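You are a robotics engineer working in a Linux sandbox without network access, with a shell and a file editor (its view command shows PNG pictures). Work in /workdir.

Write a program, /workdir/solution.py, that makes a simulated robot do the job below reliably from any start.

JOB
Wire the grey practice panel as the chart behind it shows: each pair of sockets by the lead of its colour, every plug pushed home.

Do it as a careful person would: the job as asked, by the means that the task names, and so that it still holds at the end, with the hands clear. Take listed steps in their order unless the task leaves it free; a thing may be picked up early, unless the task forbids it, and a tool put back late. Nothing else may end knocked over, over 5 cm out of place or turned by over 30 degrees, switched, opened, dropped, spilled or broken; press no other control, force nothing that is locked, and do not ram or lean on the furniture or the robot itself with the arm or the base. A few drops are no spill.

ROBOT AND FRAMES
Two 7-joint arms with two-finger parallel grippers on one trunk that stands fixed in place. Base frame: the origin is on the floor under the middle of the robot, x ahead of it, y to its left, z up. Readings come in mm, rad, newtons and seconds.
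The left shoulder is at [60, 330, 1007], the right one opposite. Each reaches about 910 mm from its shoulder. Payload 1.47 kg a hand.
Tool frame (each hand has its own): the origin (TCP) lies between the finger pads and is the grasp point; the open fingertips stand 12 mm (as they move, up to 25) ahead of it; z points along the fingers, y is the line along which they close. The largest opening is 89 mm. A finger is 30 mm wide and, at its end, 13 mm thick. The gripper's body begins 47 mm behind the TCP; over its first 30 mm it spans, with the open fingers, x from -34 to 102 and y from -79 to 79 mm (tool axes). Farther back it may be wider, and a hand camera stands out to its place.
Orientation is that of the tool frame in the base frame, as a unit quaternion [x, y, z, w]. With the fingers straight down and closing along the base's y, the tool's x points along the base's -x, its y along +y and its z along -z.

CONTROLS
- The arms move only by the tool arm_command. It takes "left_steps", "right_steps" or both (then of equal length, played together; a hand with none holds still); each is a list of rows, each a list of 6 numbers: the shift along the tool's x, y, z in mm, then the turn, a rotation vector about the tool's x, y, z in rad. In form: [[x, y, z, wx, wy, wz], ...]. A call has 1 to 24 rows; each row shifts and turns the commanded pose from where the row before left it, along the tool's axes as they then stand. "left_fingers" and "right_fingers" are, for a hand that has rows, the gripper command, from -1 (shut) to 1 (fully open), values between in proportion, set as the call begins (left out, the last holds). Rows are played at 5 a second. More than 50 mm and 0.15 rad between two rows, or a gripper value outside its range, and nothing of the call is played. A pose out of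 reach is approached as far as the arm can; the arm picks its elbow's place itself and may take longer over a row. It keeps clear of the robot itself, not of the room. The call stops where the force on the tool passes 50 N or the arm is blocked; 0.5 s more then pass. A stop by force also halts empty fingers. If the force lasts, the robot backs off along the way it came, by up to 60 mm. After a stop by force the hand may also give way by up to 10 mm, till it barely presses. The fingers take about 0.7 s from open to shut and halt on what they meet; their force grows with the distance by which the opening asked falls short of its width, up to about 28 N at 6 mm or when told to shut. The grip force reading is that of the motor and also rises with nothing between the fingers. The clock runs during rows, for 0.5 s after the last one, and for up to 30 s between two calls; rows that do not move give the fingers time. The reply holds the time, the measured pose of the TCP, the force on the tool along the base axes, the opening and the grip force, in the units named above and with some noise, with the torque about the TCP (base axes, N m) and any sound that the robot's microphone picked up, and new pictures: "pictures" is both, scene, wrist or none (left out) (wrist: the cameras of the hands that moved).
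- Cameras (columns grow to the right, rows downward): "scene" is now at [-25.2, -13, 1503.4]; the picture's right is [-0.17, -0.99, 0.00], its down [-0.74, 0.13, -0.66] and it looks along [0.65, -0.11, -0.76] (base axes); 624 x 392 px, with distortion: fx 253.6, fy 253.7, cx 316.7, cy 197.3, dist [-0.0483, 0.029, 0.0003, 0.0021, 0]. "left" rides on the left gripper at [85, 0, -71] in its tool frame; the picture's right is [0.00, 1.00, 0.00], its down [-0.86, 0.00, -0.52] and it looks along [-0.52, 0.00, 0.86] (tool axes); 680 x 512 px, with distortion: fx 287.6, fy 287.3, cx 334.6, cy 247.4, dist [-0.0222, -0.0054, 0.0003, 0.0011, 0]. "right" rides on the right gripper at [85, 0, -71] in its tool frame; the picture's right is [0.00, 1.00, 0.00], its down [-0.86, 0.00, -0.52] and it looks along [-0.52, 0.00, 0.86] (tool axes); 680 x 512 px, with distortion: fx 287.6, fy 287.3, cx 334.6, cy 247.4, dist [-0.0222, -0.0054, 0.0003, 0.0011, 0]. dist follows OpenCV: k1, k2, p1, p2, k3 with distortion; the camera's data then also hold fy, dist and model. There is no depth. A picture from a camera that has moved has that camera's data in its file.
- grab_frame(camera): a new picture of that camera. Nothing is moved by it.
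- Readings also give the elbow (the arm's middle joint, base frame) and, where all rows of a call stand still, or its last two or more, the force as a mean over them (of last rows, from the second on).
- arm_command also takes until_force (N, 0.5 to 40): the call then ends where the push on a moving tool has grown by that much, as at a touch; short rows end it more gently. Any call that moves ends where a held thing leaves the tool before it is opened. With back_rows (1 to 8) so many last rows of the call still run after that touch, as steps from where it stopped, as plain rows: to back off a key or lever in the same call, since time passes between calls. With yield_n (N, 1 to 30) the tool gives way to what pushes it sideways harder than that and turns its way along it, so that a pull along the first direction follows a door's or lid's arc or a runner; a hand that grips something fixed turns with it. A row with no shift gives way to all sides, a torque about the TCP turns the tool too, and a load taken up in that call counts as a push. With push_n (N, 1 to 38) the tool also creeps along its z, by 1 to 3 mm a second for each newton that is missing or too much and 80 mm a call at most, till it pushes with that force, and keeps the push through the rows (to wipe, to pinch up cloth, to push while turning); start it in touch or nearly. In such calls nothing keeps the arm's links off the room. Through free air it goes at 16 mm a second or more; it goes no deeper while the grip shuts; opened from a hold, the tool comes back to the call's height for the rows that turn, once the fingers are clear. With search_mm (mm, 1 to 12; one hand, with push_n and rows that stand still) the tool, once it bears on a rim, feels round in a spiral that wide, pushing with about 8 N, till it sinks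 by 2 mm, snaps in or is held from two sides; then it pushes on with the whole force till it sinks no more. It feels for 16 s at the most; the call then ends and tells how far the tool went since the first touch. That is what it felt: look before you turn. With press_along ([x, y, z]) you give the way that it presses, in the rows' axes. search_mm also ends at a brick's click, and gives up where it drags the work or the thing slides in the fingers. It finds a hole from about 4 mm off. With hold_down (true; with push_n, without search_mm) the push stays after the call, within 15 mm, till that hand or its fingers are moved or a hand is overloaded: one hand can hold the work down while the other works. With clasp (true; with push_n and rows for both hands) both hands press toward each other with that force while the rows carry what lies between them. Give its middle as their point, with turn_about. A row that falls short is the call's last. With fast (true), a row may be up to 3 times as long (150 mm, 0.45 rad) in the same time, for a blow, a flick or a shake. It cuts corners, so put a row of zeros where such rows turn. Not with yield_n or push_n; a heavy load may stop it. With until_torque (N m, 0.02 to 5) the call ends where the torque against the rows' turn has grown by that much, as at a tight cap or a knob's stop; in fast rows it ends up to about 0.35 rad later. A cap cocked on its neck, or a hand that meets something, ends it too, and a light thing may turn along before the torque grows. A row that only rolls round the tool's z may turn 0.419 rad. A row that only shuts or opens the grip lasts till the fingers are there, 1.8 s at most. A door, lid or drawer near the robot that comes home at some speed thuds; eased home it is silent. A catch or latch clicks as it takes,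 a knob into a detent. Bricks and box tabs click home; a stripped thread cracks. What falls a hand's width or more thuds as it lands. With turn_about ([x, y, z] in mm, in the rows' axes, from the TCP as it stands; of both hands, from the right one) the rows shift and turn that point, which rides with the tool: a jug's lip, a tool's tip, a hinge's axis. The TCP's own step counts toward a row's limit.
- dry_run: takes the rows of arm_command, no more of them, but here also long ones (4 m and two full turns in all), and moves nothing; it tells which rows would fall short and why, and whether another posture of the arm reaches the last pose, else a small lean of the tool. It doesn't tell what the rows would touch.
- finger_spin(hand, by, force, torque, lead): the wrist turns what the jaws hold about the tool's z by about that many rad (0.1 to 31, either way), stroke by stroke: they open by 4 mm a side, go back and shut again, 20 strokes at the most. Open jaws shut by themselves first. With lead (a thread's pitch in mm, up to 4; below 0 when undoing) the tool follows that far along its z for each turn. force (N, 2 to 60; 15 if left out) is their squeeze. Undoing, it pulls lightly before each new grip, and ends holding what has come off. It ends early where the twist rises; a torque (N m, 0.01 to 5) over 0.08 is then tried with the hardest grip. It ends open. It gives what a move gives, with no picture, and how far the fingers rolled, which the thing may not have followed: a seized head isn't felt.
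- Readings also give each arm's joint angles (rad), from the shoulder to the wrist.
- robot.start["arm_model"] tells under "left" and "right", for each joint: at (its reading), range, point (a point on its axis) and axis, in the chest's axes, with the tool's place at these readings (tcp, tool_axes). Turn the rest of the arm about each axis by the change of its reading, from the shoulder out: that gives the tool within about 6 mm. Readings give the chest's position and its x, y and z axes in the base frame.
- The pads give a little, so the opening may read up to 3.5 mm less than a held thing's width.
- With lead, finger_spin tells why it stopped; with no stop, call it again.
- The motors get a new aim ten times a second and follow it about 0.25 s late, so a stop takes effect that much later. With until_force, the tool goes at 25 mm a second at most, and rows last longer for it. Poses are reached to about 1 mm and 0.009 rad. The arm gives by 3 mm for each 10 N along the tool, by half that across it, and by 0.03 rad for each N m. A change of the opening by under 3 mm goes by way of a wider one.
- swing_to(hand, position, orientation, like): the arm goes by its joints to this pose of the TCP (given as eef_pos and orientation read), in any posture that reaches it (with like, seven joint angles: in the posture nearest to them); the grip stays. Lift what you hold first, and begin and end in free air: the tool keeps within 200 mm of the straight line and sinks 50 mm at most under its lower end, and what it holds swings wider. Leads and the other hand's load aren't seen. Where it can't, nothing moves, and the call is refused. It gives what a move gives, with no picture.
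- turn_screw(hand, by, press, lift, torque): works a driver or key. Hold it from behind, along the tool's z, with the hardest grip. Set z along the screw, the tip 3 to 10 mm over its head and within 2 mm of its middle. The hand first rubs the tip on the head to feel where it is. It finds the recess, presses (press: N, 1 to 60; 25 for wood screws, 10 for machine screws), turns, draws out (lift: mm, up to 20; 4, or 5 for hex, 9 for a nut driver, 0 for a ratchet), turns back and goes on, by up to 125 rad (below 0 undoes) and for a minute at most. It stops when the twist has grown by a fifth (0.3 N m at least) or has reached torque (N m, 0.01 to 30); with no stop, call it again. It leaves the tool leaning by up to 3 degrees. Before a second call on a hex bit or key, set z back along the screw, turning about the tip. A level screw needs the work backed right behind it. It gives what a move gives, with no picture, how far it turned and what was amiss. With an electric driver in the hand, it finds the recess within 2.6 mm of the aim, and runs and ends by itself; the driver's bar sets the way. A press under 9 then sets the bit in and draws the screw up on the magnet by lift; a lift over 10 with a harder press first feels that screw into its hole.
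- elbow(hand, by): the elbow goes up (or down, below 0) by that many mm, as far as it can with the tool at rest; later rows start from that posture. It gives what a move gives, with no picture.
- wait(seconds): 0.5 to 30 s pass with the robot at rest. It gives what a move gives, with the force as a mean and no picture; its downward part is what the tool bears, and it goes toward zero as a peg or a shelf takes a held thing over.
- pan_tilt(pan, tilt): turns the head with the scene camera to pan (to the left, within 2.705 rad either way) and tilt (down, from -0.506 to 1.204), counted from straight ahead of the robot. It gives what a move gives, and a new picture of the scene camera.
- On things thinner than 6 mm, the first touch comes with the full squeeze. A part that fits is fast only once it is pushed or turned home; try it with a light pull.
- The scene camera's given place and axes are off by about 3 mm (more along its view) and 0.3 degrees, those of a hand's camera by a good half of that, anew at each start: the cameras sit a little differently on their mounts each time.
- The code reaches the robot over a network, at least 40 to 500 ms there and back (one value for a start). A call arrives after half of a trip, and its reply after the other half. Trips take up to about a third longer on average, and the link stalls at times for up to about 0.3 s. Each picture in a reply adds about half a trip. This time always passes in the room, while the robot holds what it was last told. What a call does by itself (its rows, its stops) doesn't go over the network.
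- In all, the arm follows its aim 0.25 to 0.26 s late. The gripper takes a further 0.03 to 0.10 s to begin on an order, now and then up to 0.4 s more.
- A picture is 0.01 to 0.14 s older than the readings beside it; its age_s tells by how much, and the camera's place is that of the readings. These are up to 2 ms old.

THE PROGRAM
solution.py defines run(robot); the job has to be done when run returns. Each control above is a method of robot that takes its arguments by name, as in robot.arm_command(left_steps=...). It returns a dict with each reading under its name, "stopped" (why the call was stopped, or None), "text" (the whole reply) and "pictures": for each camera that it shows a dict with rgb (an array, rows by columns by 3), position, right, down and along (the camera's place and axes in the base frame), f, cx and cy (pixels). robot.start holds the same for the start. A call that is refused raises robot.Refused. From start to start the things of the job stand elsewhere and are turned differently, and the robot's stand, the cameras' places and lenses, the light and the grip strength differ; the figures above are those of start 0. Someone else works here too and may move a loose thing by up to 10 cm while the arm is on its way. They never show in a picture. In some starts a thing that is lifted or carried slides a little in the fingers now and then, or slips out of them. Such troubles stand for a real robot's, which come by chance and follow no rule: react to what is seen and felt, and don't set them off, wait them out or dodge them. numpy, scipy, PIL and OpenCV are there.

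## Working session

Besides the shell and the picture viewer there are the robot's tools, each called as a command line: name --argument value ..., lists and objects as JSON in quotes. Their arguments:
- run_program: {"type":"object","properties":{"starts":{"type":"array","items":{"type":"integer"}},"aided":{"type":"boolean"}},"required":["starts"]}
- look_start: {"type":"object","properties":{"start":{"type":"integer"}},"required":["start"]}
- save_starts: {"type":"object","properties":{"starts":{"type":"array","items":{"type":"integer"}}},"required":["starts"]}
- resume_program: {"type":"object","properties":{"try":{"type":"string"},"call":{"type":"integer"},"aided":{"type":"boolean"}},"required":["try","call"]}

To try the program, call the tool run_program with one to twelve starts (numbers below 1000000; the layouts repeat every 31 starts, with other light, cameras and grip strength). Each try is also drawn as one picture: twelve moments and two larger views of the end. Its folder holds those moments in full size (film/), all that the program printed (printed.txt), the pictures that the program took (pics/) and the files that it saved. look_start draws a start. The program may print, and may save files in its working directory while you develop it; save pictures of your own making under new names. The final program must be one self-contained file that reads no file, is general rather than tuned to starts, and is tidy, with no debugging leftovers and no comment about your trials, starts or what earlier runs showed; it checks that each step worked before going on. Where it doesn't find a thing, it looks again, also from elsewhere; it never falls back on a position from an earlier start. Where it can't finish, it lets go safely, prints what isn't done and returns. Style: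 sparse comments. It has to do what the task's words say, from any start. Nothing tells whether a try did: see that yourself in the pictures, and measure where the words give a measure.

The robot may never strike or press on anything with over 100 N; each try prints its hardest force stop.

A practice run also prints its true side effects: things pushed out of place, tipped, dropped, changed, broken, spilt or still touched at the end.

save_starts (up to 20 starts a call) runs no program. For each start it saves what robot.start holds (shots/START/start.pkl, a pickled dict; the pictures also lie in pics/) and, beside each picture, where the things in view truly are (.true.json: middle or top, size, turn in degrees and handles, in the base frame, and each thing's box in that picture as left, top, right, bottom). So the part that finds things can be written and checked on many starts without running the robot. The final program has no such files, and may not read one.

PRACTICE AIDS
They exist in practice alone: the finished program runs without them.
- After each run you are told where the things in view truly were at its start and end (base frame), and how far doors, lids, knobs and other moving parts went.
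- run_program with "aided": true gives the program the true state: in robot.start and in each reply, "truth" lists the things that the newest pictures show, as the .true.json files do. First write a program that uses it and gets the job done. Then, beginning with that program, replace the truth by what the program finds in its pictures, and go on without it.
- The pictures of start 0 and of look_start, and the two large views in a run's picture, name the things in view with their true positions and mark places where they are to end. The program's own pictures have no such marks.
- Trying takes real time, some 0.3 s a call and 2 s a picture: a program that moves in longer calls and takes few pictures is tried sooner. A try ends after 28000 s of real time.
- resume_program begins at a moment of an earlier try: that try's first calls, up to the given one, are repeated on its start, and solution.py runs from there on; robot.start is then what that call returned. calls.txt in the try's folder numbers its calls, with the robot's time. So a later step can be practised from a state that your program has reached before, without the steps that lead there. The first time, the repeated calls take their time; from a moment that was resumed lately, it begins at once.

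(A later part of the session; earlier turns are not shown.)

View /workdir/v/end031.png

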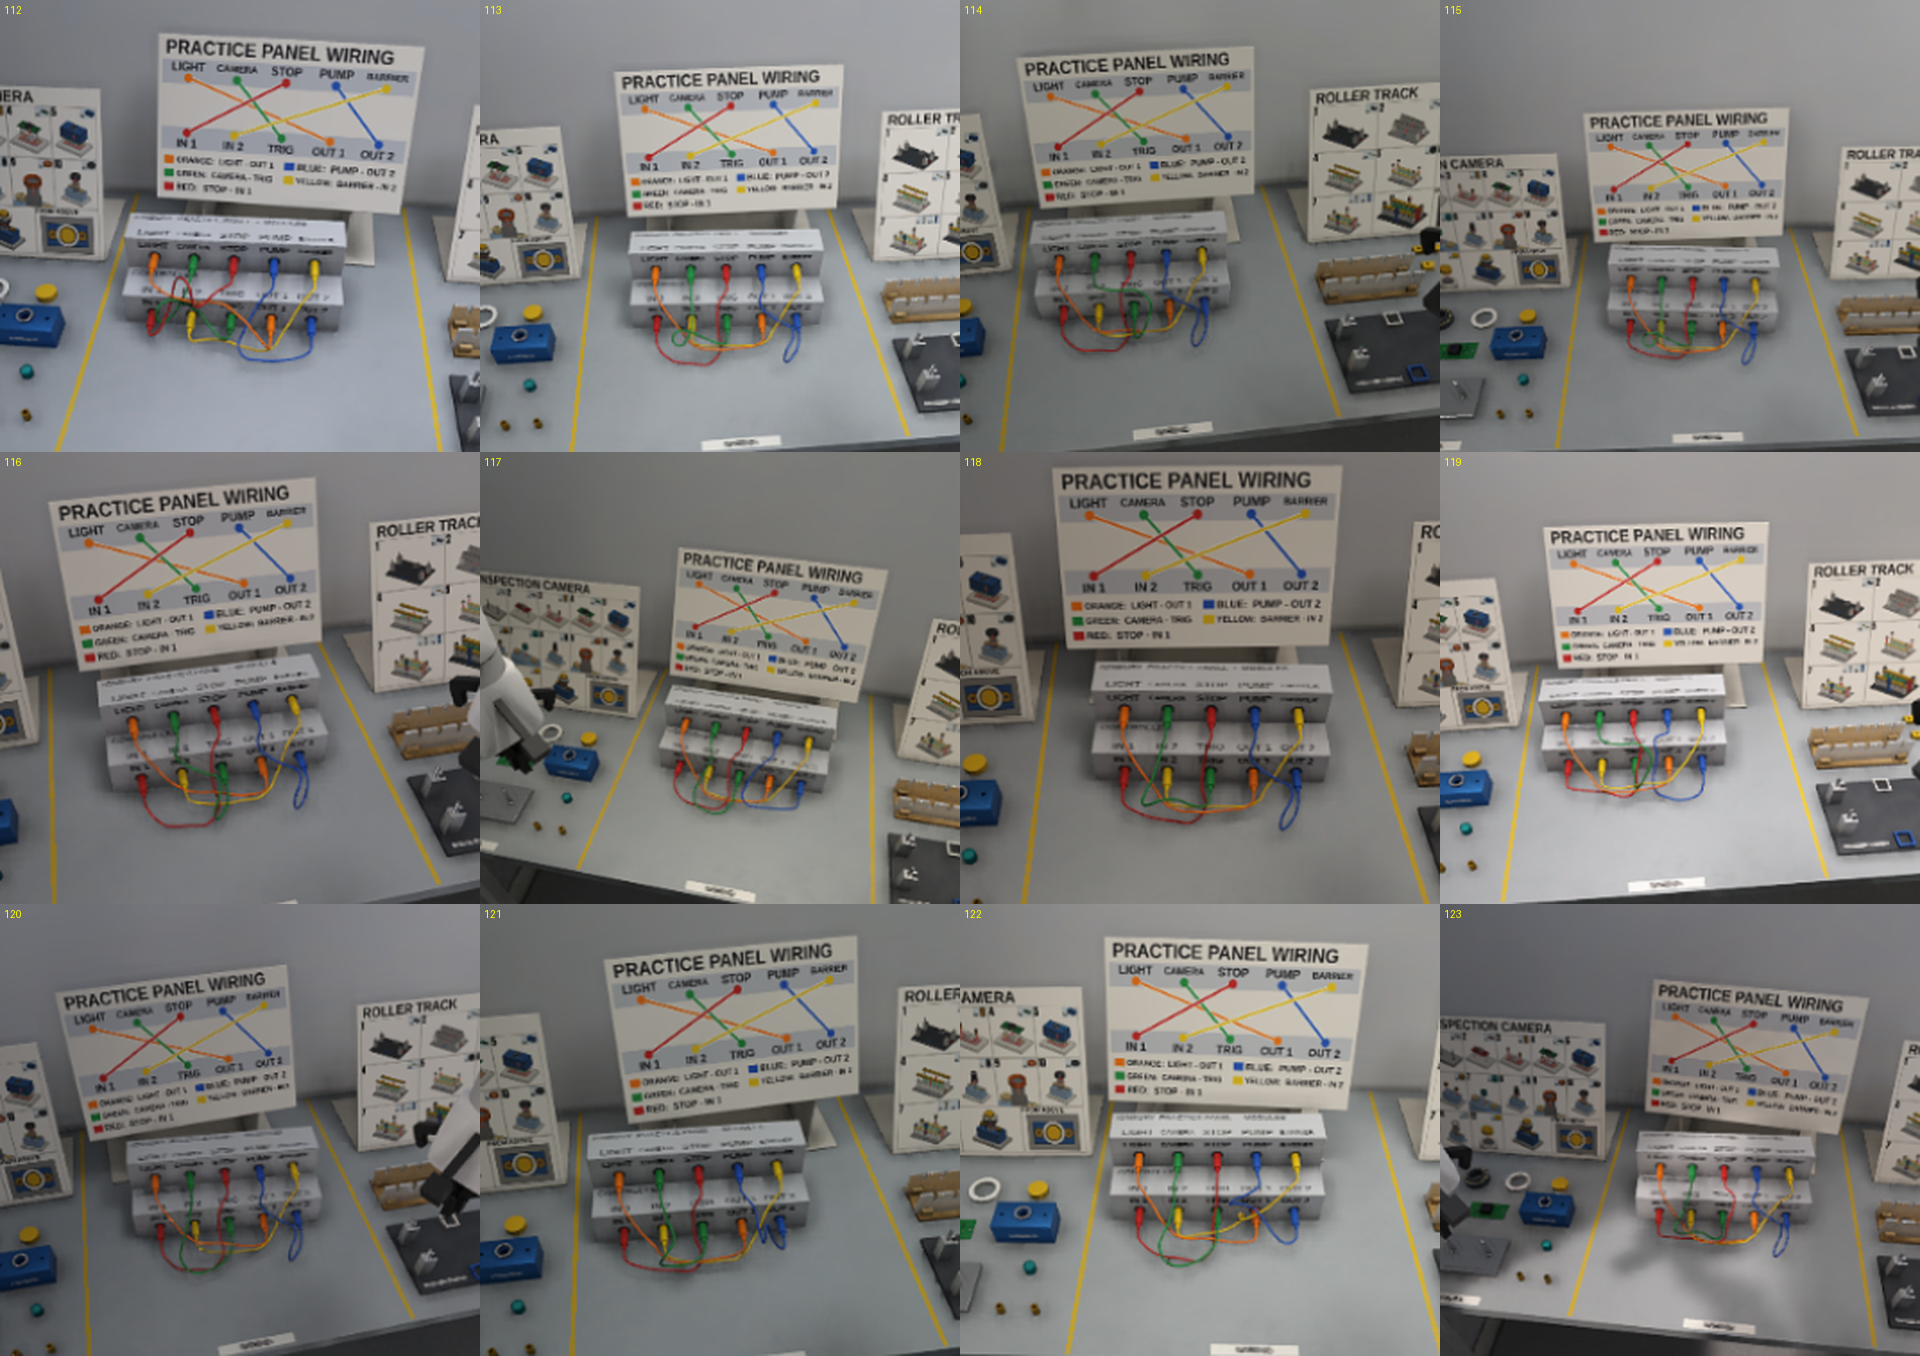

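```bash
cd /workdir && sed -n 1,420p solution.py
```

```text
"""Wires the practice panel as the chart behind it shows."""
import itertools

import cv2
import numpy as np
from scipy.optimize import least_squares, minimize
from scipy.spatial import cKDTree
from scipy.spatial.transform import Rotation

# Lengths are in mm and angles in degrees.
HUES = {'red': (-20, 11), 'orange': (11, 40), 'yellow': (40, 80),
        'green': (90, 170), 'blue': (195, 260)}
COLOURS = list(HUES)
UP = np.array([0., 0., 1.])

TABLE = 740.
PITCH = 66.
ROWS = ((0., 30.), (65., 96.))      # each row's set-back and socket height
STEPS = (66., 134.)
HALF_WIDTH, DEPTH = 180., 130.
DISC = 9.5
SOCKETS = [(row, col) for row in (0, 1) for col in range(5)]

BARREL, FRONT, REAR, TAIL, PIN = 6.5, 13., -19., -29., 29.      # along the plug, from its middle
SEEN_FRONT, SEEN_REAR = 19.6, -20.6                             # where a held barrel's outline ends
CABLE, LENGTH = 1.75, 285.


def unit(v):
    return v / np.maximum(np.linalg.norm(v, axis=-1, keepdims=True), 1e-9)


def direction(heading, tilt=0.):
    a, b = np.broadcast_arrays(np.radians(heading), np.radians(tilt))
    return np.stack([np.cos(a) * np.cos(b), np.sin(a) * np.cos(b), np.sin(b)], -1)


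def heading_of(v):
    return np.degrees(np.arctan2(v[..., 1], v[..., 0]))


def wrap(angle):
    return (angle + 180) % 360 - 180


def grid(*axes):
    return np.stack(np.meshgrid(*axes, indexing='ij'), -1).reshape(-1, len(axes))


def bilinear(image, uv):
    h, w = image.shape
    u, v = np.clip(uv[..., 0], 0, w - 1.001), np.clip(uv[..., 1], 0, h - 1.001)
    i, j = v.astype(int), u.astype(int)
    a, b = v - i, u - j
    return ((image[i, j] * (1 - b) + image[i, j + 1] * b) * (1 - a)
            + (image[i + 1, j] * (1 - b) + image[i + 1, j + 1] * b) * a)


def grown(mask, radius):
    shape = cv2.getStructuringElement(cv2.MORPH_ELLIPSE, (2 * radius + 1,) * 2)
    return cv2.dilate(mask.astype(np.uint8), shape) > 0


def depth_inside(mask):
    return cv2.distanceTransform(mask.astype(np.uint8), cv2.DIST_L2, cv2.DIST_MASK_PRECISE)


class View:
    """A hand camera's picture, with its pixels sorted by lead colour."""

    def __init__(self, picture, tcp, axes, opening, mount=np.zeros(6)):
        self.given = (np.array(picture['position'], float),
                      np.array([picture['right'], picture['down'], picture['along']], float))
        self.focal = np.array([picture['f'], picture.get('fy', picture['f'])])
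        self.middle = np.array([picture['cx'], picture['cy']])
        self.dist = np.array(picture.get('dist', np.zeros(5)), float)
        self.tcp, self.tool = tcp, axes
        self.origin, self.axes = self.mounted(mount)
        rgb = np.asarray(picture['rgb'], np.float32)
        self.hidden = self.gripper_mask(rgb.shape[:2], opening)
        self.sort_colours(rgb)
        self.fields = {}

    def mounted(self, mount):
        """The camera's place and axes, given its mount's shift and turn in the tool frame."""
        turn = Rotation.from_rotvec(self.tool @ mount[3:], degrees=True).as_matrix()
        return self.given[0] + self.tool @ mount[:3], self.given[1] @ turn.T

    def gripper_mask(self, shape, opening):
        pad = grid((-15, 15), (0, 7), (-20, 25))
        finger = grid((-7, 7), (2, 14), (-20, 7))
        links = np.r_[grid((-8, 8), (4, 19), (-14, -12)), grid((-8, 8), (0, 32), (-40, -36))]
        mask = np.zeros(shape, np.uint8)
        for part, side in itertools.product((pad, finger, links), (-1, 1)):
            corners = ((part + [0, opening / 2, 0]) * [1, side, 1]) @ self.tool.T + self.tcp
            hull = cv2.convexHull(self.project(corners)[0].round().astype(np.int32))
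            cv2.fillConvexPoly(mask, hull, 1)
        mask[int(self.middle[1] + .7 * self.focal[1]):] = 1
        mask[[0, -1]] = mask[:, [0, -1]] = 1
        return grown(mask, 3)

    def sort_colours(self, rgb):
        lit = rgb[~self.hidden & (rgb.min(2) > 25) & (rgb.max(2) < 245)]
        rgb = cv2.GaussianBlur(rgb, (0, 0), .6) / np.median(lit / lit[:, 1:2], 0)
        hue, sat, value = cv2.split(cv2.cvtColor(rgb, cv2.COLOR_RGB2HSV))
        hue = np.where(hue > 330, hue - 360, hue)
        chroma = sat * value
        self.rgb, self.grey = rgb, rgb.mean(2)
        self.label = np.full(hue.shape, -1, np.int8)
        for k, (low, high) in enumerate(HUES.values()):
            own = (hue >= low) & (hue < high) & (sat > .22) & (chroma > 9)
            peak = cv2.dilate(np.where(own, sat, 0), np.ones((5, 5), np.uint8))
            own &= (peak > (.33 if COLOURS[k] == 'green' else .45)) & (sat > .55 * peak)
            _, blobs, stats, _ = cv2.connectedComponentsWithStats(own.astype(np.uint8))
            self.label[own & (stats[blobs, cv2.CC_STAT_AREA] >= 12)] = k
        self.coloured = grown(self.label >= 0, 1)
        shade = np.log(self.grey + 10)
        self.detail = np.clip(shade - cv2.GaussianBlur(shade, (0, 0), 2.5), -.15, .15)
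        self.detail[grown(self.coloured | self.hidden, 2)] = 0

    def project(self, points):
        q = (points - self.origin) @ self.axes.T
        depth = np.maximum(q[..., 2], 1.)
        x, y = np.clip(q[..., 0] / depth, -1.6, 1.6), np.clip(q[..., 1] / depth, -1.6, 1.6)
        k1, k2, p1, p2, k3 = self.dist
        r = x * x + y * y
        bent = np.stack([x * k + 2 * p1 * x * y + p2 * (r + 2 * x * x),
                         y * k + p1 * (r + 2 * y * y) + 2 * p2 * x * y], -1)
        return bent * self.focal + self.middle, depth

    def rays(self, uv):
        lens = np.diag([*self.focal, 1.])
        lens[:2, 2] = self.middle
        if not len(uv):
            return np.zeros((0, 3))
        flat = cv2.undistortPoints(np.array(uv, float).reshape(-1, 1, 2), lens, self.dist)
        return unit(np.c_[flat.reshape(-1, 2), np.ones(len(flat))] @ self.axes)

    def on_table(self, mask):
        """The pixels of a mask, and where their sight lines meet the table."""
        pixels = np.nonzero(mask)
        rays = self.rays(np.c_[pixels[1], pixels[0]])
        return pixels, self.origin + rays * (TABLE - self.origin[2]) / np.minimum(rays[:, 2:], -1e-3)

    def hide_tapes(self, tapes):
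        yellowish = np.isin(self.label, [COLOURS.index('yellow'), COLOURS.index('orange')])
        (rows, cols), spots = self.on_table(yellowish)
        for point, normal in tapes:
            on_tape = np.abs((spots - point) @ normal) < 7.5
            self.hidden[rows[on_tape], cols[on_tape]] = True
            self.label[rows[on_tape], cols[on_tape]] = -1

    def pixel(self, uv):
        h, w = self.label.shape
        return (np.clip(uv[..., 1] + .5, 0, h - 1).astype(int),
                np.clip(uv[..., 0] + .5, 0, w - 1).astype(int))

    def colours(self, points):
        uv = self.project(points)[0]
        return np.stack([bilinear(self.rgb[..., channel], uv) for channel in range(3)], -1)

    def field(self, k):
        """Signed distance to a colour's outline (inside positive), and where it cannot be told."""
        if k not in self.fields:
            own = self.label == k
            signed = np.where(own, depth_inside(own) - .5, .5 - depth_inside(~own))
            unsure = self.hidden | grown((self.label >= 0) & ~own, 1)
            self.fields[k] = signed, unsure
        return self.fields[k]


class Panel:
    """The panel's pose; its own axes run into the sockets, to the left and up from its front foot."""

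    def __init__(self, x, y, z, heading):
        self.origin = np.array([x, y, z], float)
        self.heading = heading
        self.axes = np.array([direction(heading), direction(heading + 90), UP])

    def world(self, points):
        return np.asarray(points, float) @ self.axes + self.origin

    def local(self, points):
        return (points - self.origin) @ self.axes.T

    def socket(self, socket):
        row, col = socket
        return self.world([ROWS[row][0], PITCH * (2 - col), ROWS[row][1]])

    def floor(self, points, margin=0.):
        """Height of the table or the panel under the points."""
        q = self.local(points)
        over = (np.abs(q[..., 1]) < HALF_WIDTH + margin) & (q[..., 0] < DEPTH + margin)
        height = np.where(q[..., 0] > ROWS[1][0] - margin, STEPS[1],
                          np.where(q[..., 0] > -margin, STEPS[0], 0))
        return TABLE + height * over


def disc_contrast(view, centres, heading):
    """How much each place looks like a dark socket on a light face."""
    angle = np.radians(np.arange(0, 360, 30))[:, None]
    ring = np.cos(angle) * direction(heading + 90) + np.sin(angle) * UP
    shades, known = [], True
    for radius in (DISC - 2.2, DISC + 3):
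        pixel = view.pixel(view.project(centres[:, None] + radius * ring)[0])
        shades.append(view.grey[pixel])
        known = known & ~view.hidden[pixel] & ~view.coloured[pixel]
    contrast = (shades[1] - shades[0]) / (shades[1] + shades[0] + 8)
    return np.where(known, np.clip(contrast, -.3, .3) - .12, 0).sum(1) / (12 * .18)


def search_panel(views, xs, ys, headings):
    """The best of all poses on a grid, by the sockets that they would explain."""
    step = xs[1] - xs[0]
    pad = int(2.4 * PITCH / step)
    wide_x = xs[0] + step * np.arange(-pad, len(xs) + pad)
    wide_y = ys[0] + step * np.arange(-pad, len(ys) + pad)
    maps = []
    for _, height in ROWS:
        centres = grid(wide_x, wide_y, [TABLE + height])
        score = sum(np.maximum(disc_contrast(view, centres, np.mean(headings)), 0) for view in views)
        maps.append(score.reshape(len(wide_x), len(wide_y)) / len(views))
    best = (0, None)
    for heading in headings:
        total = 0
        for socket in SOCKETS:
            x, y, _ = Panel(xs[0], ys[0], 0, heading).socket(socket)
            i, j = round((x - wide_x[0]) / step), round((y - wide_y[0]) / step)
            total = total + maps[socket[0]][i:i + len(xs), j:j + len(ys)]
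        i, j = np.unravel_index(total.argmax(), total.shape)
        if total[i, j] > best[0]:
            best = (total[i, j], Panel(xs[i], ys[j], TABLE, heading))
    return best


def socket_rims(view, panel):
    """Sight lines to the sockets' rims, in camera axes, and the rims' middles in panel axes."""
    radii = np.linspace(DISC - 2.6, DISC + 3.4, 13)
    angle = np.radians(np.arange(0, 360, 15))[:, None]
    spokes = np.c_[0 * angle, np.cos(angle), np.sin(angle)]
    seats = panel.local(np.array([panel.socket(socket) for socket in SOCKETS]))
    uv = view.project(panel.world(seats[:, None, None] + spokes[:, None] * radii[:, None]))[0]
    shade = bilinear(view.grey, uv)
    dark, light = shade[..., :2].min(-1), shade[..., -2:].mean(-1)
    good = ~(view.hidden | view.coloured)[view.pixel(uv)].any(-1) & (light > 1.5 * dark + 4)
    share = np.clip((light[..., None] - shade) / np.maximum(light - dark, 1)[..., None], 0, 1)
    edge = radii[0] - .25 + .5 * share.sum(-1)
    rims = panel.world(seats[:, None] + spokes * edge[..., None])[good]
    return (rims - view.origin) @ view.axes.T, seats[np.nonzero(good)[0]]


def rim_misfit(origin, axes, panel, lines, seats, radius):
    eye = panel.local(origin) - seats
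    ray = lines @ axes @ panel.axes.T
    return np.linalg.norm(eye - ray * (eye[:, :1] / ray[:, :1]), axis=1) - radius


def fit_panel(views, panel, lift=4.):
    """Refines a pose on the sockets' rims; also tells how many rim points agree with it."""
    prior = pose = np.r_[panel.origin[:2], TABLE, panel.heading, DISC]
    for _ in range(3):
        rims = [socket_rims(view, Panel(*pose[:4])) for view in views]

        def misfit(p):
            return np.concatenate([rim_misfit(view.origin, view.axes, Panel(*p[:4]), *rim, p[4])
                                   for view, rim in zip(views, rims)]
                                  + [(p - prior) * [.1, .1, lift, .2, 2]])

        fit = least_squares(misfit, pose, loss='soft_l1', f_scale=.4)
        pose = fit.x
    return Panel(*pose[:4]), int((np.abs(fit.fun[:-5]) < 1).sum())


def fit_mount(views, panel):
    """How a camera really sits on its hand, from views of the panel at different hand turns."""
    rims = [socket_rims(view, fit_panel([view], panel, lift=.3)[0]) for view in views]

    def misfit(p):
        trial = Panel(*p[:2], TABLE, p[2])
        return np.concatenate([rim_misfit(*view.mounted(p[4:]), trial, *rim, p[3])
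                               for view, rim in zip(views, rims)] + [p[4:7] / 1.5, p[7:] / .15])

    start = np.r_[panel.origin[:2], panel.heading, DISC, np.zeros(6)]
    fit = least_squares(misfit, least_squares(misfit, start).x, loss='soft_l1', f_scale=.4)
    return fit.x[4:], Panel(*fit.x[:2], TABLE, fit.x[2]), float(np.median(np.abs(fit.fun)))


class Markings:
    """The print and the edges on the panel's tops, by which it is followed when plugs hide its sockets."""
    STEP = 1.5

    def __init__(self, views, panel):
        self.pattern = self.shown(views, panel, self.places(0))
        strong = np.abs(self.pattern) > np.quantile(np.abs(self.pattern), .8)
        self.spots, self.shades = self.places(0)[strong], self.pattern[strong]

    def places(self, margin):
        xs = self.STEP * np.arange(-3 - margin, 40 + margin)
        ys = self.STEP * np.arange(-117 - margin, 118 + margin)
        return np.stack([grid(back + xs, ys, [height]).reshape(len(xs), len(ys), 3)
                         for (back, _), height in zip(ROWS, STEPS)], 2)

    @staticmethod
    def shown(views, panel, places):
        points = panel.world(places)
        return np.mean([bilinear(view.detail, view.project(points)[0]) for view in views], 0).astype(np.float32)

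    def likeness(self, views, panel):
        shades = self.shown(views, panel, self.spots)
        return float(unit(shades) @ unit(self.shades * (shades != 0)))

    def follow(self, views, panel):
        def moved(p):
            return Panel(*panel.world([p[0], p[1], 0]), panel.heading + p[2] / 2)

        fit = minimize(lambda p: -self.likeness(views, moved(p)), np.zeros(3), method='Nelder-Mead',
                       options={'initial_simplex': np.r_[np.zeros((1, 3)), np.eye(3)], 'xatol': .1})
        return -fit.fun, moved(fit.x)

    def search(self, views, panel, margin=100):
        found, places = [], self.places(margin)
        for turn in np.arange(-39, 40, 1.5):
            turned = Panel(*panel.origin, panel.heading + turn)
            match = cv2.matchTemplate(self.shown(views, turned, places), self.pattern, cv2.TM_CCORR)
            shift = self.STEP * (np.array(np.unravel_index(match.argmax(), match.shape)) - margin)
            found.append((match.max(), Panel(*turned.world([*shift, 0]), turned.heading)))
        return self.follow(views, max(found, key=lambda match: match[0])[1])


def read_chart(view):
    """Each colour's lower and upper socket, from the chart's two rows of five dots."""
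    dots, colours = [], []
    for k in range(len(COLOURS)):
        inside = depth_inside((view.label == k) & ~view.hidden)
        cores = (inside >= 2.2) & (inside > .75 * cv2.dilate(inside, np.ones((9, 9), np.uint8)))
        _, _, stats, middles = cv2.connectedComponentsWithStats(cores.astype(np.uint8))
        small = middles[1:][stats[1:, cv2.CC_STAT_AREA] < 80]
        dots += list(small)
        colours += [k] * len(small)
    if len(dots) < 10:
        return None
    rays, colours = view.rays(dots), np.array(colours)
    flat = rays[:, 1:] / rays[:, :1]
    tree, rows = cKDTree(flat), []
    for a, b in itertools.permutations(range(len(flat)), 2):
        span = flat[a] - flat[b]
        if .25 < span[0] < 1.6 and abs(span[1]) < .15 * span[0]:
            off, row = tree.query(np.linspace(flat[a], flat[b], 5))
            if off.max() < .035 * span[0] and len(set(colours[row])) == 5:
                rows.append((off.max() / span[0], row))
    rows.sort(key=lambda found: found[0])
    for (_, lower), (_, upper) in itertools.permutations(rows, 2):
        rise = flat[upper] - flat[lower]
        width = flat[lower[0], 0] - flat[lower[4], 0]
        if (rise[:, 1] > .12 * width).all() and (np.abs(rise[:, 0]) < .15 * width).all():
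            return {k: ((0, list(colours[lower]).index(k)), (1, list(colours[upper]).index(k)))
                    for k in range(len(COLOURS))}
    return None


def find_tapes(views, panel):
    """The yellow lines on the table left and right of the panel, each as a point and its outward normal."""
    spots = np.concatenate([view.on_table(view.label == COLOURS.index('yellow'))[1] for view in views])
    local, tapes = panel.local(spots), []
    for side in (-1, 1):
        near = (np.abs(local[:, 1] - side * 330) < 170) & (np.abs(local[:, 0] + 50) < 220)
        best = (70, None)
        for heading in np.arange(-8, 8.1, .4):
            normal = direction(heading + 90)
            cells = np.unique(np.c_[spots[near] @ normal // 4, local[near, 0] // 4], axis=0)
            places, counts = np.unique(cells[:, 0], return_counts=True)
            counts = np.convolve(counts, [.5, 1, .5])[1:-1] if len(counts) else counts
            if len(counts) and counts.max() > best[0]:
                across = spots[near] @ normal
                on_line = np.abs(across - 4 * places[counts.argmax()] - 2) < 8
                best = (counts.max(), (normal * across[on_line].mean(), side * normal))
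        if best[1]:
            tapes.append(best[1])
    return tapes


def outline_samples():
    """Rows of: place along the plug, across it, round its rim, past its end; distance from its outline."""
    rows = [(s, 0, 0, 0, 3) for s in (9, 0, -9, -17)] + [(-34, 0, 0, 0, CABLE), (FRONT, 0, BARREL, 6, -3)]
    rows += [(REAR, side * 7.5, -2, -5, -3) for side in (-1, 1)]
    for off in (-1.2, 1.2):
        for side in (-1, 1):
            rows += [(s, side * (BARREL + off), 0, 0, -off) for s in (11, 4, -3, -10, -17)]
            rows.append((-27, side * (3 + off), 0, 0, -off))
        rows += [(FRONT, b, np.sqrt(BARREL ** 2 - b ** 2), off, -off) for b in (-3.5, 0, 3.5)]
    return np.array(rows, float).T


OUTLINE = outline_samples()


def outline_misfit(view, k, centre, axis, count=None):
    """Misfit of plugs' outlines to a colour's outline, and which of the samples can be judged."""
    along, across, rim, past, expected = OUTLINE[:, :count]
    sight = unit(centre - view.origin)
    side = unit(np.cross(axis, sight))
    ahead = np.cross(sight, side)
    facing = np.abs((axis * sight).sum(-1, keepdims=True))
    length = np.sqrt(1 - np.minimum(facing ** 2, 1))
    round_rim = np.cross(axis, side)
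    round_rim = round_rim * np.sign((round_rim * ahead).sum(-1, keepdims=True))
    basis = np.stack([axis, side, round_rim, ahead], -2)
    uv, depth = view.project(centre[..., None, :] + OUTLINE[:4, :count].T @ basis)

    # Seen from its end, the barrel covers some of what is behind it.
    cap = facing * np.sqrt(np.maximum(BARREL ** 2 - across ** 2, 0))
    covered = np.minimum(BARREL - np.abs(across), (along - REAR) * length + rim * facing + past + cap)
    expected = np.where(along <= REAR, np.clip(covered, expected, 3), expected)

    signed, unsure = view.field(k)
    distance = np.clip((bilinear(signed, uv) - .1) * depth / view.focal[0], -3, 3)
    return (distance - expected) * np.minimum(280 / depth, 1), ~unsure[view.pixel(uv)]
```

run_program --starts '[124,125,126,127,128,129,130,131,132,133]'

```text
start 124: the program ran to its end; ended at 897 s after 357 calls; force stops 0; side effects: none; picture: runs/032_start124/film.png
truly, at the start (base frame, mm): blue lead middle [466.0, 16.0, 744.0]; blue plug middle [545.0, 76.0, 746.0], turned -64.0 degrees; blue plug middle [562.0, 45.0, 747.0], turned -62.0 degrees; red lead middle [470.0, -9.0, 744.0]; red plug middle [567.0, -32.0, 746.0], turned -112.0 degrees; red plug middle [555.0, -63.0, 746.0], turned -112.0 degrees; yellow lead middle [459.0, -153.0, 743.0]; yellow plug middle [551.0, -116.0, 746.0], turned -78.0 degrees; yellow plug middle [559.0, -150.0, 746.0], turned -78.0 degrees; orange lead middle [462.0, -224.0, 743.0]; orange plug middle [556.0, -189.0, 746.0], turned -80.0 degrees; orange plug middle [562.0, -224.0, 746.0], turned -80.0 degrees; green lead middle [455.0, -329.0, 743.0]; green plug middle [552.0, -305.0, 746.0], turned -87.0 degrees; green plug middle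 [554.0, -340.0, 746.0], turned -87.0 degrees; brass spacer middle [428.0, 215.0, 749.0], turned -90.0 degrees
truly, at the end (base frame, mm): blue lead middle [587.0, -251.0, 792.0]; blue plug middle [692.0, -218.0, 836.0], turned -90.0 degrees; blue plug middle [627.0, -284.0, 770.0], turned -90.0 degrees; red lead middle [588.0, -116.0, 786.0]; red plug middle [691.0, -152.0, 836.0], turned 90.0 degrees; red plug middle [626.0, -21.0, 770.0], turned -90.0 degrees; yellow lead middle [597.0, -196.0, 779.0]; yellow plug middle [626.0, -87.0, 770.0], turned -90.0 degrees; yellow plug middle [692.0, -284.0, 836.0], turned -89.0 degrees; orange lead middle [588.0, -108.0, 790.0]; orange plug middle [691.0, -20.0, 836.0], turned -90.0 degrees; orange plug middle [627.0, -218.0, 770.0], turned -90.0 degrees; green lead middle [576.0, -100.0, 809.0]; green plug middle [626.0, -152.0, 770.0], turned -90.0 degrees; green plug middle [691.0, -86.0, 836.0], turned -90.0 degrees; camera foot middle [468.0, 385.0, 773.0], turned -90.0 degrees
All ten plugs are home.

start 125: the program ran to its end; ended at 896 s after 350 calls; force stops 0; side effects: none; picture: runs/032_start125/film.png
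truly, at the start (base frame, mm): blue lead middle [389.0, 194.0, 743.0]; blue plug middle [482.0, 159.0, 746.0], turned -121.0 degrees; blue plug middle [464.0, 129.0, 746.0], turned -121.0 degrees; red lead middle [389.0, 66.0, 743.0]; red plug middle [489.0, 73.0, 746.0], turned -96.0 degrees; red plug middle [486.0, 39.0, 746.0], turned -96.0 degrees; yellow lead middle [365.0, -5.0, 743.0]; yellow plug middle [465.0, -8.0, 746.0], turned -102.0 degrees; yellow plug middle [458.0, -42.0, 746.0], turned -102.0 degrees; orange lead middle [412.0, -122.0, 743.0]; orange plug middle [508.0, -95.0, 746.0], turned -85.0 degrees; orange plug middle [511.0, -130.0, 746.0], turned -85.0 degrees; green lead middle [490.0, -284.0, 743.0]; green plug middle [582.0, -247.0, 746.0], turned -78.0 degrees; green plug middle [589.0, -281.0, 746.0], turned -78.0 degrees; practice panel middle [633.0, -13.0, 807.0], turned -94.0 degrees
truly, at the end (base frame, mm): blue lead middle [511.0, -66.0, 796.0]; blue plug middle [546.0, -139.0, 770.0], turned -94.0 degrees; blue plug middle [616.0, -78.0, 836.0], turned 86.0 degrees; red lead middle [520.0, 41.0, 778.0]; red plug middle [620.0, -12.0, 836.0], turned 86.0 degrees; red plug middle [565.0, 124.0, 770.0], turned -94.0 degrees; yellow lead middle [517.0, -48.0, 788.0]; yellow plug middle [560.0, 58.0, 770.0], turned -94.0 degrees; yellow plug middle [611.0, -144.0, 836.0], turned -94.0 degrees; orange lead middle [521.0, 40.0, 789.0]; orange plug middle [630.0, 120.0, 836.0], turned -94.0 degrees; orange plug middle [551.0, -73.0, 770.0], turned -94.0 degrees; green lead middle [519.0, 51.0, 804.0]; green plug middle [625.0, 54.0, 836.0], turned 86.0 degrees; green plug middle [556.0, -7.0, 770.0], turned -94.0 degrees;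 brass spacer middle [378.0, 370.0, 749.0], turned -90.0 degrees
All ten plugs are home.

start 126: the program ran to its end; ended at 917 s after 324 calls; force stops 0; side effects: none; picture: runs/032_start126/film.png
truly, at the start (base frame, mm): blue lead middle [381.0, 198.0, 744.0]; blue plug middle [479.0, 214.0, 746.0], turned -91.0 degrees; blue plug middle [480.0, 179.0, 746.0], turned -88.0 degrees; red lead middle [459.0, 222.0, 743.0]; red plug middle [561.0, 232.0, 746.0], turned -92.0 degrees; red plug middle [555.0, 196.0, 746.0], turned -94.0 degrees; yellow lead middle [398.0, 49.0, 743.0]; yellow plug middle [498.0, 54.0, 746.0], turned -97.0 degrees; yellow plug middle [493.0, 20.0, 746.0], turned -97.0 degrees; orange lead middle [394.0, -84.0, 743.0]; orange plug middle [483.0, -38.0, 746.0], turned -73.0 degrees; orange plug middle [493.0, -71.0, 746.0], turned -73.0 degrees; green lead middle [404.0, -179.0, 743.0]; green plug middle [495.0, -137.0, 746.0], turned -76.0 degrees; green plug middle [504.0, -171.0, 746.0], turned -76.0 degrees; brass spacer middle [378.0, 365.0, 749.0], turned -90.0 degrees
truly, at the end (base frame, mm): blue lead middle [513.0, -86.0, 782.0]; blue plug middle [626.0, -77.0, 836.0], turned -89.0 degrees; blue plug middle [563.0, -145.0, 770.0], turned -89.0 degrees; red lead middle [511.0, 33.0, 781.0]; red plug middle [557.0, 119.0, 770.0], turned -88.0 degrees; red plug middle [625.0, -11.0, 836.0], turned -89.0 degrees; yellow lead middle [525.0, -57.0, 787.0]; yellow plug middle [558.0, 53.0, 770.0], turned -88.0 degrees; yellow plug middle [628.0, -143.0, 836.0], turned -89.0 degrees; orange lead middle [525.0, 31.0, 783.0]; orange plug middle [622.0, 121.0, 836.0], turned -89.0 degrees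; orange plug middle [561.0, -79.0, 770.0], turned -89.0 degrees; green lead middle [508.0, 47.0, 805.0]; green plug middle [559.0, -13.0, 770.0], turned -89.0 degrees; green plug middle [623.0, 55.0, 836.0], turned 91.0 degrees; brass spacer middle [378.0, 365.0, 749.0], turned -90.0 degrees
All ten plugs are home.

start 127: the program ran to its end; ended at 1147 s after 425 calls; force stops 0; side effects: none; picture: runs/032_start127/film.png
truly, at the start (base frame, mm): blue lead middle [439.0, 113.0, 743.0]; blue plug middle [533.0, 80.0, 746.0], turned -120.0 degrees; blue plug middle [516.0, 49.0, 746.0], turned -120.0 degrees; red lead middle [388.0, -37.0, 743.0]; red plug middle [489.0, -32.0, 746.0], turned -97.0 degrees; red plug middle [484.0, -66.0, 746.0], turned -97.0 degrees; yellow lead middle [374.0, -152.0, 744.0]; yellow plug middle [470.0, -110.0, 746.0], turned -77.0 degrees; yellow plug middle [468.0, -145.0, 746.0], turned -70.0 degrees; orange lead middle [379.0, -201.0, 744.0]; orange plug middle [473.0, -190.0, 746.0], turned -94.0 degrees; orange plug middle [482.0, -215.0, 746.0], turned -90.0 degrees; green lead middle [349.0, -308.0, 743.0]; green plug middle [440.0, -266.0, 746.0], turned -75.0 degrees; green plug middle [449.0, -300.0, 746.0], turned -75.0 degrees; brass spacer middle [378.0, 215.0, 749.0], turned -90.0 degrees
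truly, at the end (base frame, mm): blue lead middle [542.0, -228.0, 787.0]; blue plug middle [578.0, -294.0, 770.0], turned -91.0 degrees; blue plug middle [644.0, -228.0, 836.0], turned 90.0 degrees; red lead middle [543.0, -121.0, 772.0]; red plug middle [580.0, -30.0, 770.0], turned -90.0 degrees; red plug middle [644.0, -162.0, 836.0], turned -91.0 degrees; yellow lead middle [574.0, -205.0, 788.0]; yellow plug middle [580.0, -96.0, 770.0], turned -90.0 degrees; yellow plug middle [643.0, -294.0, 836.0], turned 89.0 degrees; orange lead middle [546.0, -118.0, 792.0]; orange plug middle [578.0, -227.0, 770.0], turned -91.0 degrees; orange plug middle [645.0, -30.0, 836.0], turned 90.0 degrees; green lead middle [539.0, -130.0, 793.0]; green plug middle [645.0, -96.0, 836.0], turned -91.0 degrees; green plug middle [579.0, -162.0, 770.0], turned -91.0 degrees; camera foot middle [418.0, 385.0, 773.0], turned -90.0 degrees
All ten plugs are home.

start 128: the program ran to its end; ended at 1070 s after 403 calls; force stops 0; side effects: none; picture: runs/032_start128/film.png
truly, at the start (base frame, mm): blue lead middle [532.0, 273.0, 743.0]; blue plug middle [630.0, 291.0, 746.0], turned -89.0 degrees; blue plug middle [630.0, 256.0, 746.0], turned -89.0 degrees; red lead middle [431.0, 94.0, 743.0]; red plug middle [523.0, 133.0, 746.0], turned -72.0 degrees; red plug middle [529.0, 110.0, 746.0], turned -73.0 degrees; yellow lead middle [431.0, 34.0, 743.0]; yellow plug middle [527.0, 34.0, 746.0], turned -105.0 degrees; yellow plug middle [530.0, 4.0, 746.0], turned -99.0 degrees; orange lead middle [440.0, -68.0, 744.0]; orange plug middle [535.0, -34.0, 746.0], turned -81.0 degrees; orange plug middle [538.0, -68.0, 746.0], turned -80.0 degrees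; green lead middle [452.0, -116.0, 744.0]; green plug middle [545.0, -120.0, 746.0], turned -107.0 degrees; green plug middle [549.0, -158.0, 746.0], turned -108.0 degrees; brass spacer middle [428.0, 365.0, 749.0], turned -90.0 degrees
truly, at the end (base frame, mm): blue lead middle [575.0, -92.0, 792.0]; blue plug middle [676.0, -52.0, 836.0], turned -86.0 degrees; blue plug middle [617.0, -123.0, 770.0], turned -85.0 degrees; red lead middle [566.0, 47.0, 780.0]; red plug middle [670.0, 14.0, 836.0], turned 95.0 degrees; red plug middle [595.0, 140.0, 770.0], turned -85.0 degrees; yellow lead middle [600.0, -44.0, 781.0]; yellow plug middle [681.0, -118.0, 836.0], turned -85.0 degrees; yellow plug middle [600.0, 74.0, 770.0], turned -85.0 degrees; orange lead middle [570.0, 49.0, 790.0]; orange plug middle [611.0, -58.0, 770.0], turned -86.0 degrees; orange plug middle [659.0, 145.0, 836.0], turned 95.0 degrees; green lead middle [550.0, 62.0, 810.0]; green plug middle [606.0, 8.0, 770.0], turned -85.0 degrees; green plug middle [665.0, 79.0, 836.0], turned 95.0 degrees; brass spacer middle [428.0, 365.0, 749.0], turned -90.0 degrees
All ten plugs are home.

start 129: the program ran to its end; ended at 895 s after 335 calls; force stops 0; side effects: none; picture: runs/032_start129/film.png
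truly, at the start (base frame, mm): blue lead middle [378.0, 168.0, 743.0]; blue plug middle [477.0, 182.0, 746.0], turned -92.0 degrees; blue plug middle [476.0, 147.0, 746.0], turned -92.0 degrees; red lead middle [394.0, 85.0, 743.0]; red plug middle [494.0, 76.0, 746.0], turned -105.0 degrees; red plug middle [485.0, 42.0, 746.0], turned -105.0 degrees; yellow lead middle [402.0, -20.0, 743.0]; yellow plug middle [501.0, -10.0, 746.0], turned -94.0 degrees; yellow plug middle [498.0, -45.0, 746.0], turned -94.0 degrees; orange lead middle [373.0, -96.0, 743.0]; orange plug middle [472.0, -81.0, 746.0], turned -92.0 degrees; orange plug middle [471.0, -116.0, 746.0], turned -92.0 degrees; green lead middle [477.0, -239.0, 743.0]; green plug middle [577.0, -238.0, 746.0], turned -100.0 degrees; green plug middle [571.0, -272.0, 746.0], turned -99.0 degrees; brass spacer middle [378.0, 315.0, 749.0], turned -90.0 degrees
truly, at the end (base frame, mm): blue lead middle [497.0, -101.0, 783.0]; blue plug middle [611.0, -94.0, 836.0], turned -90.0 degrees; blue plug middle [546.0, -161.0, 770.0], turned -90.0 degrees; red lead middle [504.0, 21.0, 775.0]; red plug middle [544.0, 103.0, 770.0], turned -90.0 degrees; red plug middle [610.0, -28.0, 836.0], turned -90.0 degrees; yellow lead middle [517.0, -75.0, 781.0]; yellow plug middle [611.0, -160.0, 836.0], turned 90.0 degrees; yellow plug middle [545.0, 37.0, 770.0], turned -89.0 degrees; orange lead middle [510.0, 16.0, 784.0]; orange plug middle [609.0, 104.0, 836.0], turned -89.0 degrees; orange plug middle [546.0, -95.0, 770.0], turned -90.0 degrees; green lead middle [495.0, 30.0, 786.0]; green plug middle [610.0, 38.0, 836.0], turned -90.0 degrees; green plug middle [545.0, -29.0, 770.0], turned -90.0 degrees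; brass spacer middle [378.0, 370.0, 749.0], turned -90.0 degrees
All ten plugs are home.

start 130: the program ran to its end; ended at 834 s after 339 calls; force stops 0; side effects: none; picture: runs/032_start130/film.png
truly, at the start (base frame, mm): blue lead middle [389.0, 241.0, 743.0]; blue plug middle [478.0, 287.0, 746.0], turned -72.0 degrees; blue plug middle [488.0, 254.0, 746.0], turned -72.0 degrees; red lead middle [411.0, 168.0, 743.0]; red plug middle [507.0, 198.0, 746.0], turned -83.0 degrees; red plug middle [511.0, 163.0, 746.0], turned -83.0 degrees; yellow lead middle [396.0, 36.0, 744.0]; yellow plug middle [479.0, 90.0, 746.0], turned -66.0 degrees; yellow plug middle [493.0, 58.0, 746.0], turned -68.0 degrees; orange lead middle [399.0, 0.0, 744.0]; orange plug middle [500.0, 3.0, 746.0], turned -98.0 degrees; orange plug middle [494.0, -31.0, 746.0], turned -97.0 degrees; green lead middle [405.0, -148.0, 743.0]; green plug middle [490.0, -96.0, 746.0], turned -69.0 degrees; green plug middle [503.0, -128.0, 746.0], turned -69.0 degrees; track bed middle [428.0, -355.0, 779.0], turned -90.0 degrees
truly, at the end (base frame, mm): blue lead middle [507.0, -4.0, 781.0]; blue plug middle [619.0, 8.0, 836.0], turned -87.0 degrees; blue plug middle [558.0, -61.0, 770.0], turned -87.0 degrees; red lead middle [520.0, 112.0, 790.0]; red plug middle [616.0, 74.0, 836.0], turned 93.0 degrees; red plug middle [545.0, 203.0, 770.0], turned -87.0 degrees; yellow lead middle [521.0, 25.0, 781.0]; yellow plug middle [548.0, 137.0, 770.0], turned -87.0 degrees; yellow plug middle [623.0, -58.0, 836.0], turned -88.0 degrees; orange lead middle [514.0, 115.0, 784.0]; orange plug middle [610.0, 206.0, 836.0], turned -87.0 degrees; orange plug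 middle [555.0, 5.0, 770.0], turned -88.0 degrees; green lead middle [499.0, 129.0, 784.0]; green plug middle [613.0, 140.0, 836.0], turned -87.0 degrees; green plug middle [551.0, 71.0, 770.0], turned -87.0 degrees; brass spacer middle [378.0, 415.0, 749.0], turned -90.0 degrees
All ten plugs are home.

start 131: the program ran to its end; ended at 973 s after 356 calls; force stops 0; side effects: none; picture: runs/032_start131/film.png
truly, at the start (base frame, mm): blue lead middle [384.0, 76.0, 743.0]; blue plug middle [480.0, 104.0, 746.0], turned -84.0 degrees; blue plug middle [483.0, 69.0, 746.0], turned -84.0 degrees; red lead middle [402.0, 16.0, 743.0]; red plug middle [500.0, 34.0, 746.0], turned -90.0 degrees; red plug middle [501.0, -1.0, 746.0], turned -90.0 degrees; yellow lead middle [382.0, -104.0, 743.0]; yellow plug middle [475.0, -66.0, 746.0], turned -78.0 degrees; yellow plug middle [482.0, -100.0, 746.0], turned -78.0 degrees; orange lead middle [391.0, -175.0, 743.0]; orange plug middle [486.0, -147.0, 746.0], turned -84.0 degrees; orange plug middle [490.0, -182.0, 746.0], turned -84.0 degrees; green lead middle [482.0, -257.0, 743.0]; green plug middle [577.0, -288.0, 746.0], turned -119.0 degrees; green plug middle [560.0, -319.0, 746.0], turned -119.0 degrees; brass spacer middle [378.0, 265.0, 749.0], turned -90.0 degrees
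truly, at the end (base frame, mm): blue lead middle [521.0, -109.0, 793.0]; blue plug middle [566.0, -176.0, 770.0], turned -88.0 degrees; blue plug middle [628.0, -108.0, 836.0], turned 93.0 degrees; red lead middle [517.0, 4.0, 775.0]; red plug middle [554.0, 87.0, 770.0], turned -87.0 degrees; red plug middle [625.0, -42.0, 836.0], turned -88.0 degrees; yellow lead middle [529.0, -90.0, 784.0]; yellow plug middle [557.0, 21.0, 770.0], turned -87.0 degrees; yellow plug middle [631.0, -174.0, 836.0], turned -88.0 degrees; orange lead middle [526.0, -2.0, 790.0]; orange plug middle [563.0, -110.0, 770.0], turned -88.0 degrees; orange plug middle [619.0, 90.0, 836.0], turned 92.0 degrees; green lead middle [509.0, 13.0, 784.0]; green plug middle [622.0, 24.0, 836.0], turned -87.0 degrees; green plug middle [560.0, -45.0, 770.0], turned -88.0 degrees; brass spacer middle [378.0, 320.0, 749.0], turned -90.0 degrees
All ten plugs are home.

start 132: the program ran to its end; ended at 1406 s after 613 calls; force stops 0; side effects: none; picture: runs/032_start132/film.png
truly, at the start (base frame, mm): blue lead middle [450.0, 111.0, 743.0]; blue plug middle [531.0, 168.0, 746.0], turned -65.0 degrees; blue plug middle [547.0, 137.0, 746.0], turned -65.0 degrees; red lead middle [455.0, 59.0, 743.0]; red plug middle [550.0, 90.0, 746.0], turned -83.0 degrees; red plug middle [555.0, 55.0, 746.0], turned -83.0 degrees; yellow lead middle [477.0, 10.0, 743.0]; yellow plug middle [577.0, 12.0, 746.0], turned -99.0 degrees; yellow plug middle [571.0, -23.0, 746.0], turned -99.0 degrees; orange lead middle [457.0, -120.0, 743.0]; orange plug middle [547.0, -78.0, 746.0], turned -75.0 degrees; orange plug middle [556.0, -111.0, 746.0], turned -75.0 degrees; green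 lead middle [479.0, -241.0, 743.0]; green plug middle [576.0, -215.0, 746.0], turned -85.0 degrees; green plug middle [578.0, -250.0, 746.0], turned -85.0 degrees; practice panel middle [700.0, -12.0, 807.0], turned -91.0 degrees
truly, at the end (base frame, mm): blue lead middle [585.0, -84.0, 771.0]; blue plug middle [686.0, -78.0, 836.0], turned -91.0 degrees; blue plug middle [621.0, -143.0, 770.0], turned -91.0 degrees; red lead middle [587.0, 25.0, 782.0]; red plug middle [687.0, -12.0, 836.0], turned 90.0 degrees; red plug middle [623.0, 121.0, 770.0], turned -91.0 degrees; yellow lead middle [603.0, -62.0, 783.0]; yellow plug middle [686.0, -144.0, 836.0], turned -91.0 degrees; yellow plug middle [623.0, 55.0, 770.0], turned -90.0 degrees; orange lead middle [589.0, 35.0, 782.0]; orange plug middle [688.0, 120.0, 836.0], turned -90.0 degrees; orange plug middle [621.0, -77.0, 770.0], turned -91.0 degrees; green lead middle [577.0, 44.0, 783.0]; green plug middle [622.0, -11.0, 770.0], turned -91.0 degrees; green plug middle [688.0, 54.0, 836.0], turned -90.0 degrees; brass spacer middle [428.0, 315.0, 749.0], turned -90.0 degrees
All ten plugs are home.

start 133: the program ran to its end; ended at 991 s after 403 calls; force stops 0; side effects: none; picture: runs/032_start133/film.png
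truly, at the start (base frame, mm): blue lead middle [429.0, 177.0, 743.0]; blue plug middle [526.0, 156.0, 746.0], turned -112.0 degrees; blue plug middle [513.0, 124.0, 746.0], turned -112.0 degrees; red lead middle [413.0, -2.0, 743.0]; red plug middle [510.0, 27.0, 746.0], turned -83.0 degrees; red plug middle [514.0, -8.0, 746.0], turned -83.0 degrees; yellow lead middle [384.0, -91.0, 743.0]; yellow plug middle [479.0, -58.0, 746.0], turned -81.0 degrees; yellow plug middle [484.0, -93.0, 746.0], turned -81.0 degrees; orange lead middle [373.0, -205.0, 743.0]; orange plug middle [451.0, -142.0, 746.0], turned -62.0 degrees; orange plug middle [468.0, -173.0, 747.0], turned -62.0 degrees; green lead middle [421.0, -234.0, 744.0]; green plug middle [517.0, -260.0, 746.0], turned -117.0 degrees; green plug middle [502.0, -291.0, 746.0], turned -116.0 degrees; practice panel middle [641.0, -97.0, 807.0], turned -89.0 degrees
truly, at the end (base frame, mm): blue lead middle [523.0, -196.0, 796.0]; blue plug middle [629.0, -164.0, 836.0], turned -88.0 degrees; blue plug middle [566.0, -231.0, 770.0], turned -89.0 degrees; red lead middle [533.0, -65.0, 781.0]; red plug middle [628.0, -98.0, 836.0], turned 91.0 degrees; red plug middle [560.0, 33.0, 770.0], turned -89.0 degrees; yellow lead middle [531.0, -143.0, 786.0]; yellow plug middle [561.0, -33.0, 770.0], turned -88.0 degrees; yellow plug middle [631.0, -230.0, 836.0], turned -89.0 degrees; orange lead middle [525.0, -54.0, 786.0]; orange plug middle [625.0, 34.0, 836.0], turned -88.0 degrees; orange plug middle [564.0, -165.0, 770.0], turned -89.0 degrees; green lead middle [510.0, -41.0, 788.0]; green plug middle [626.0, -32.0, 836.0], turned -89.0 degrees; green plug middle [563.0, -99.0, 770.0], turned -89.0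 degrees; brass spacer middle [378.0, 320.0, 749.0], turned -90.0 degrees
All ten plugs are home.
```

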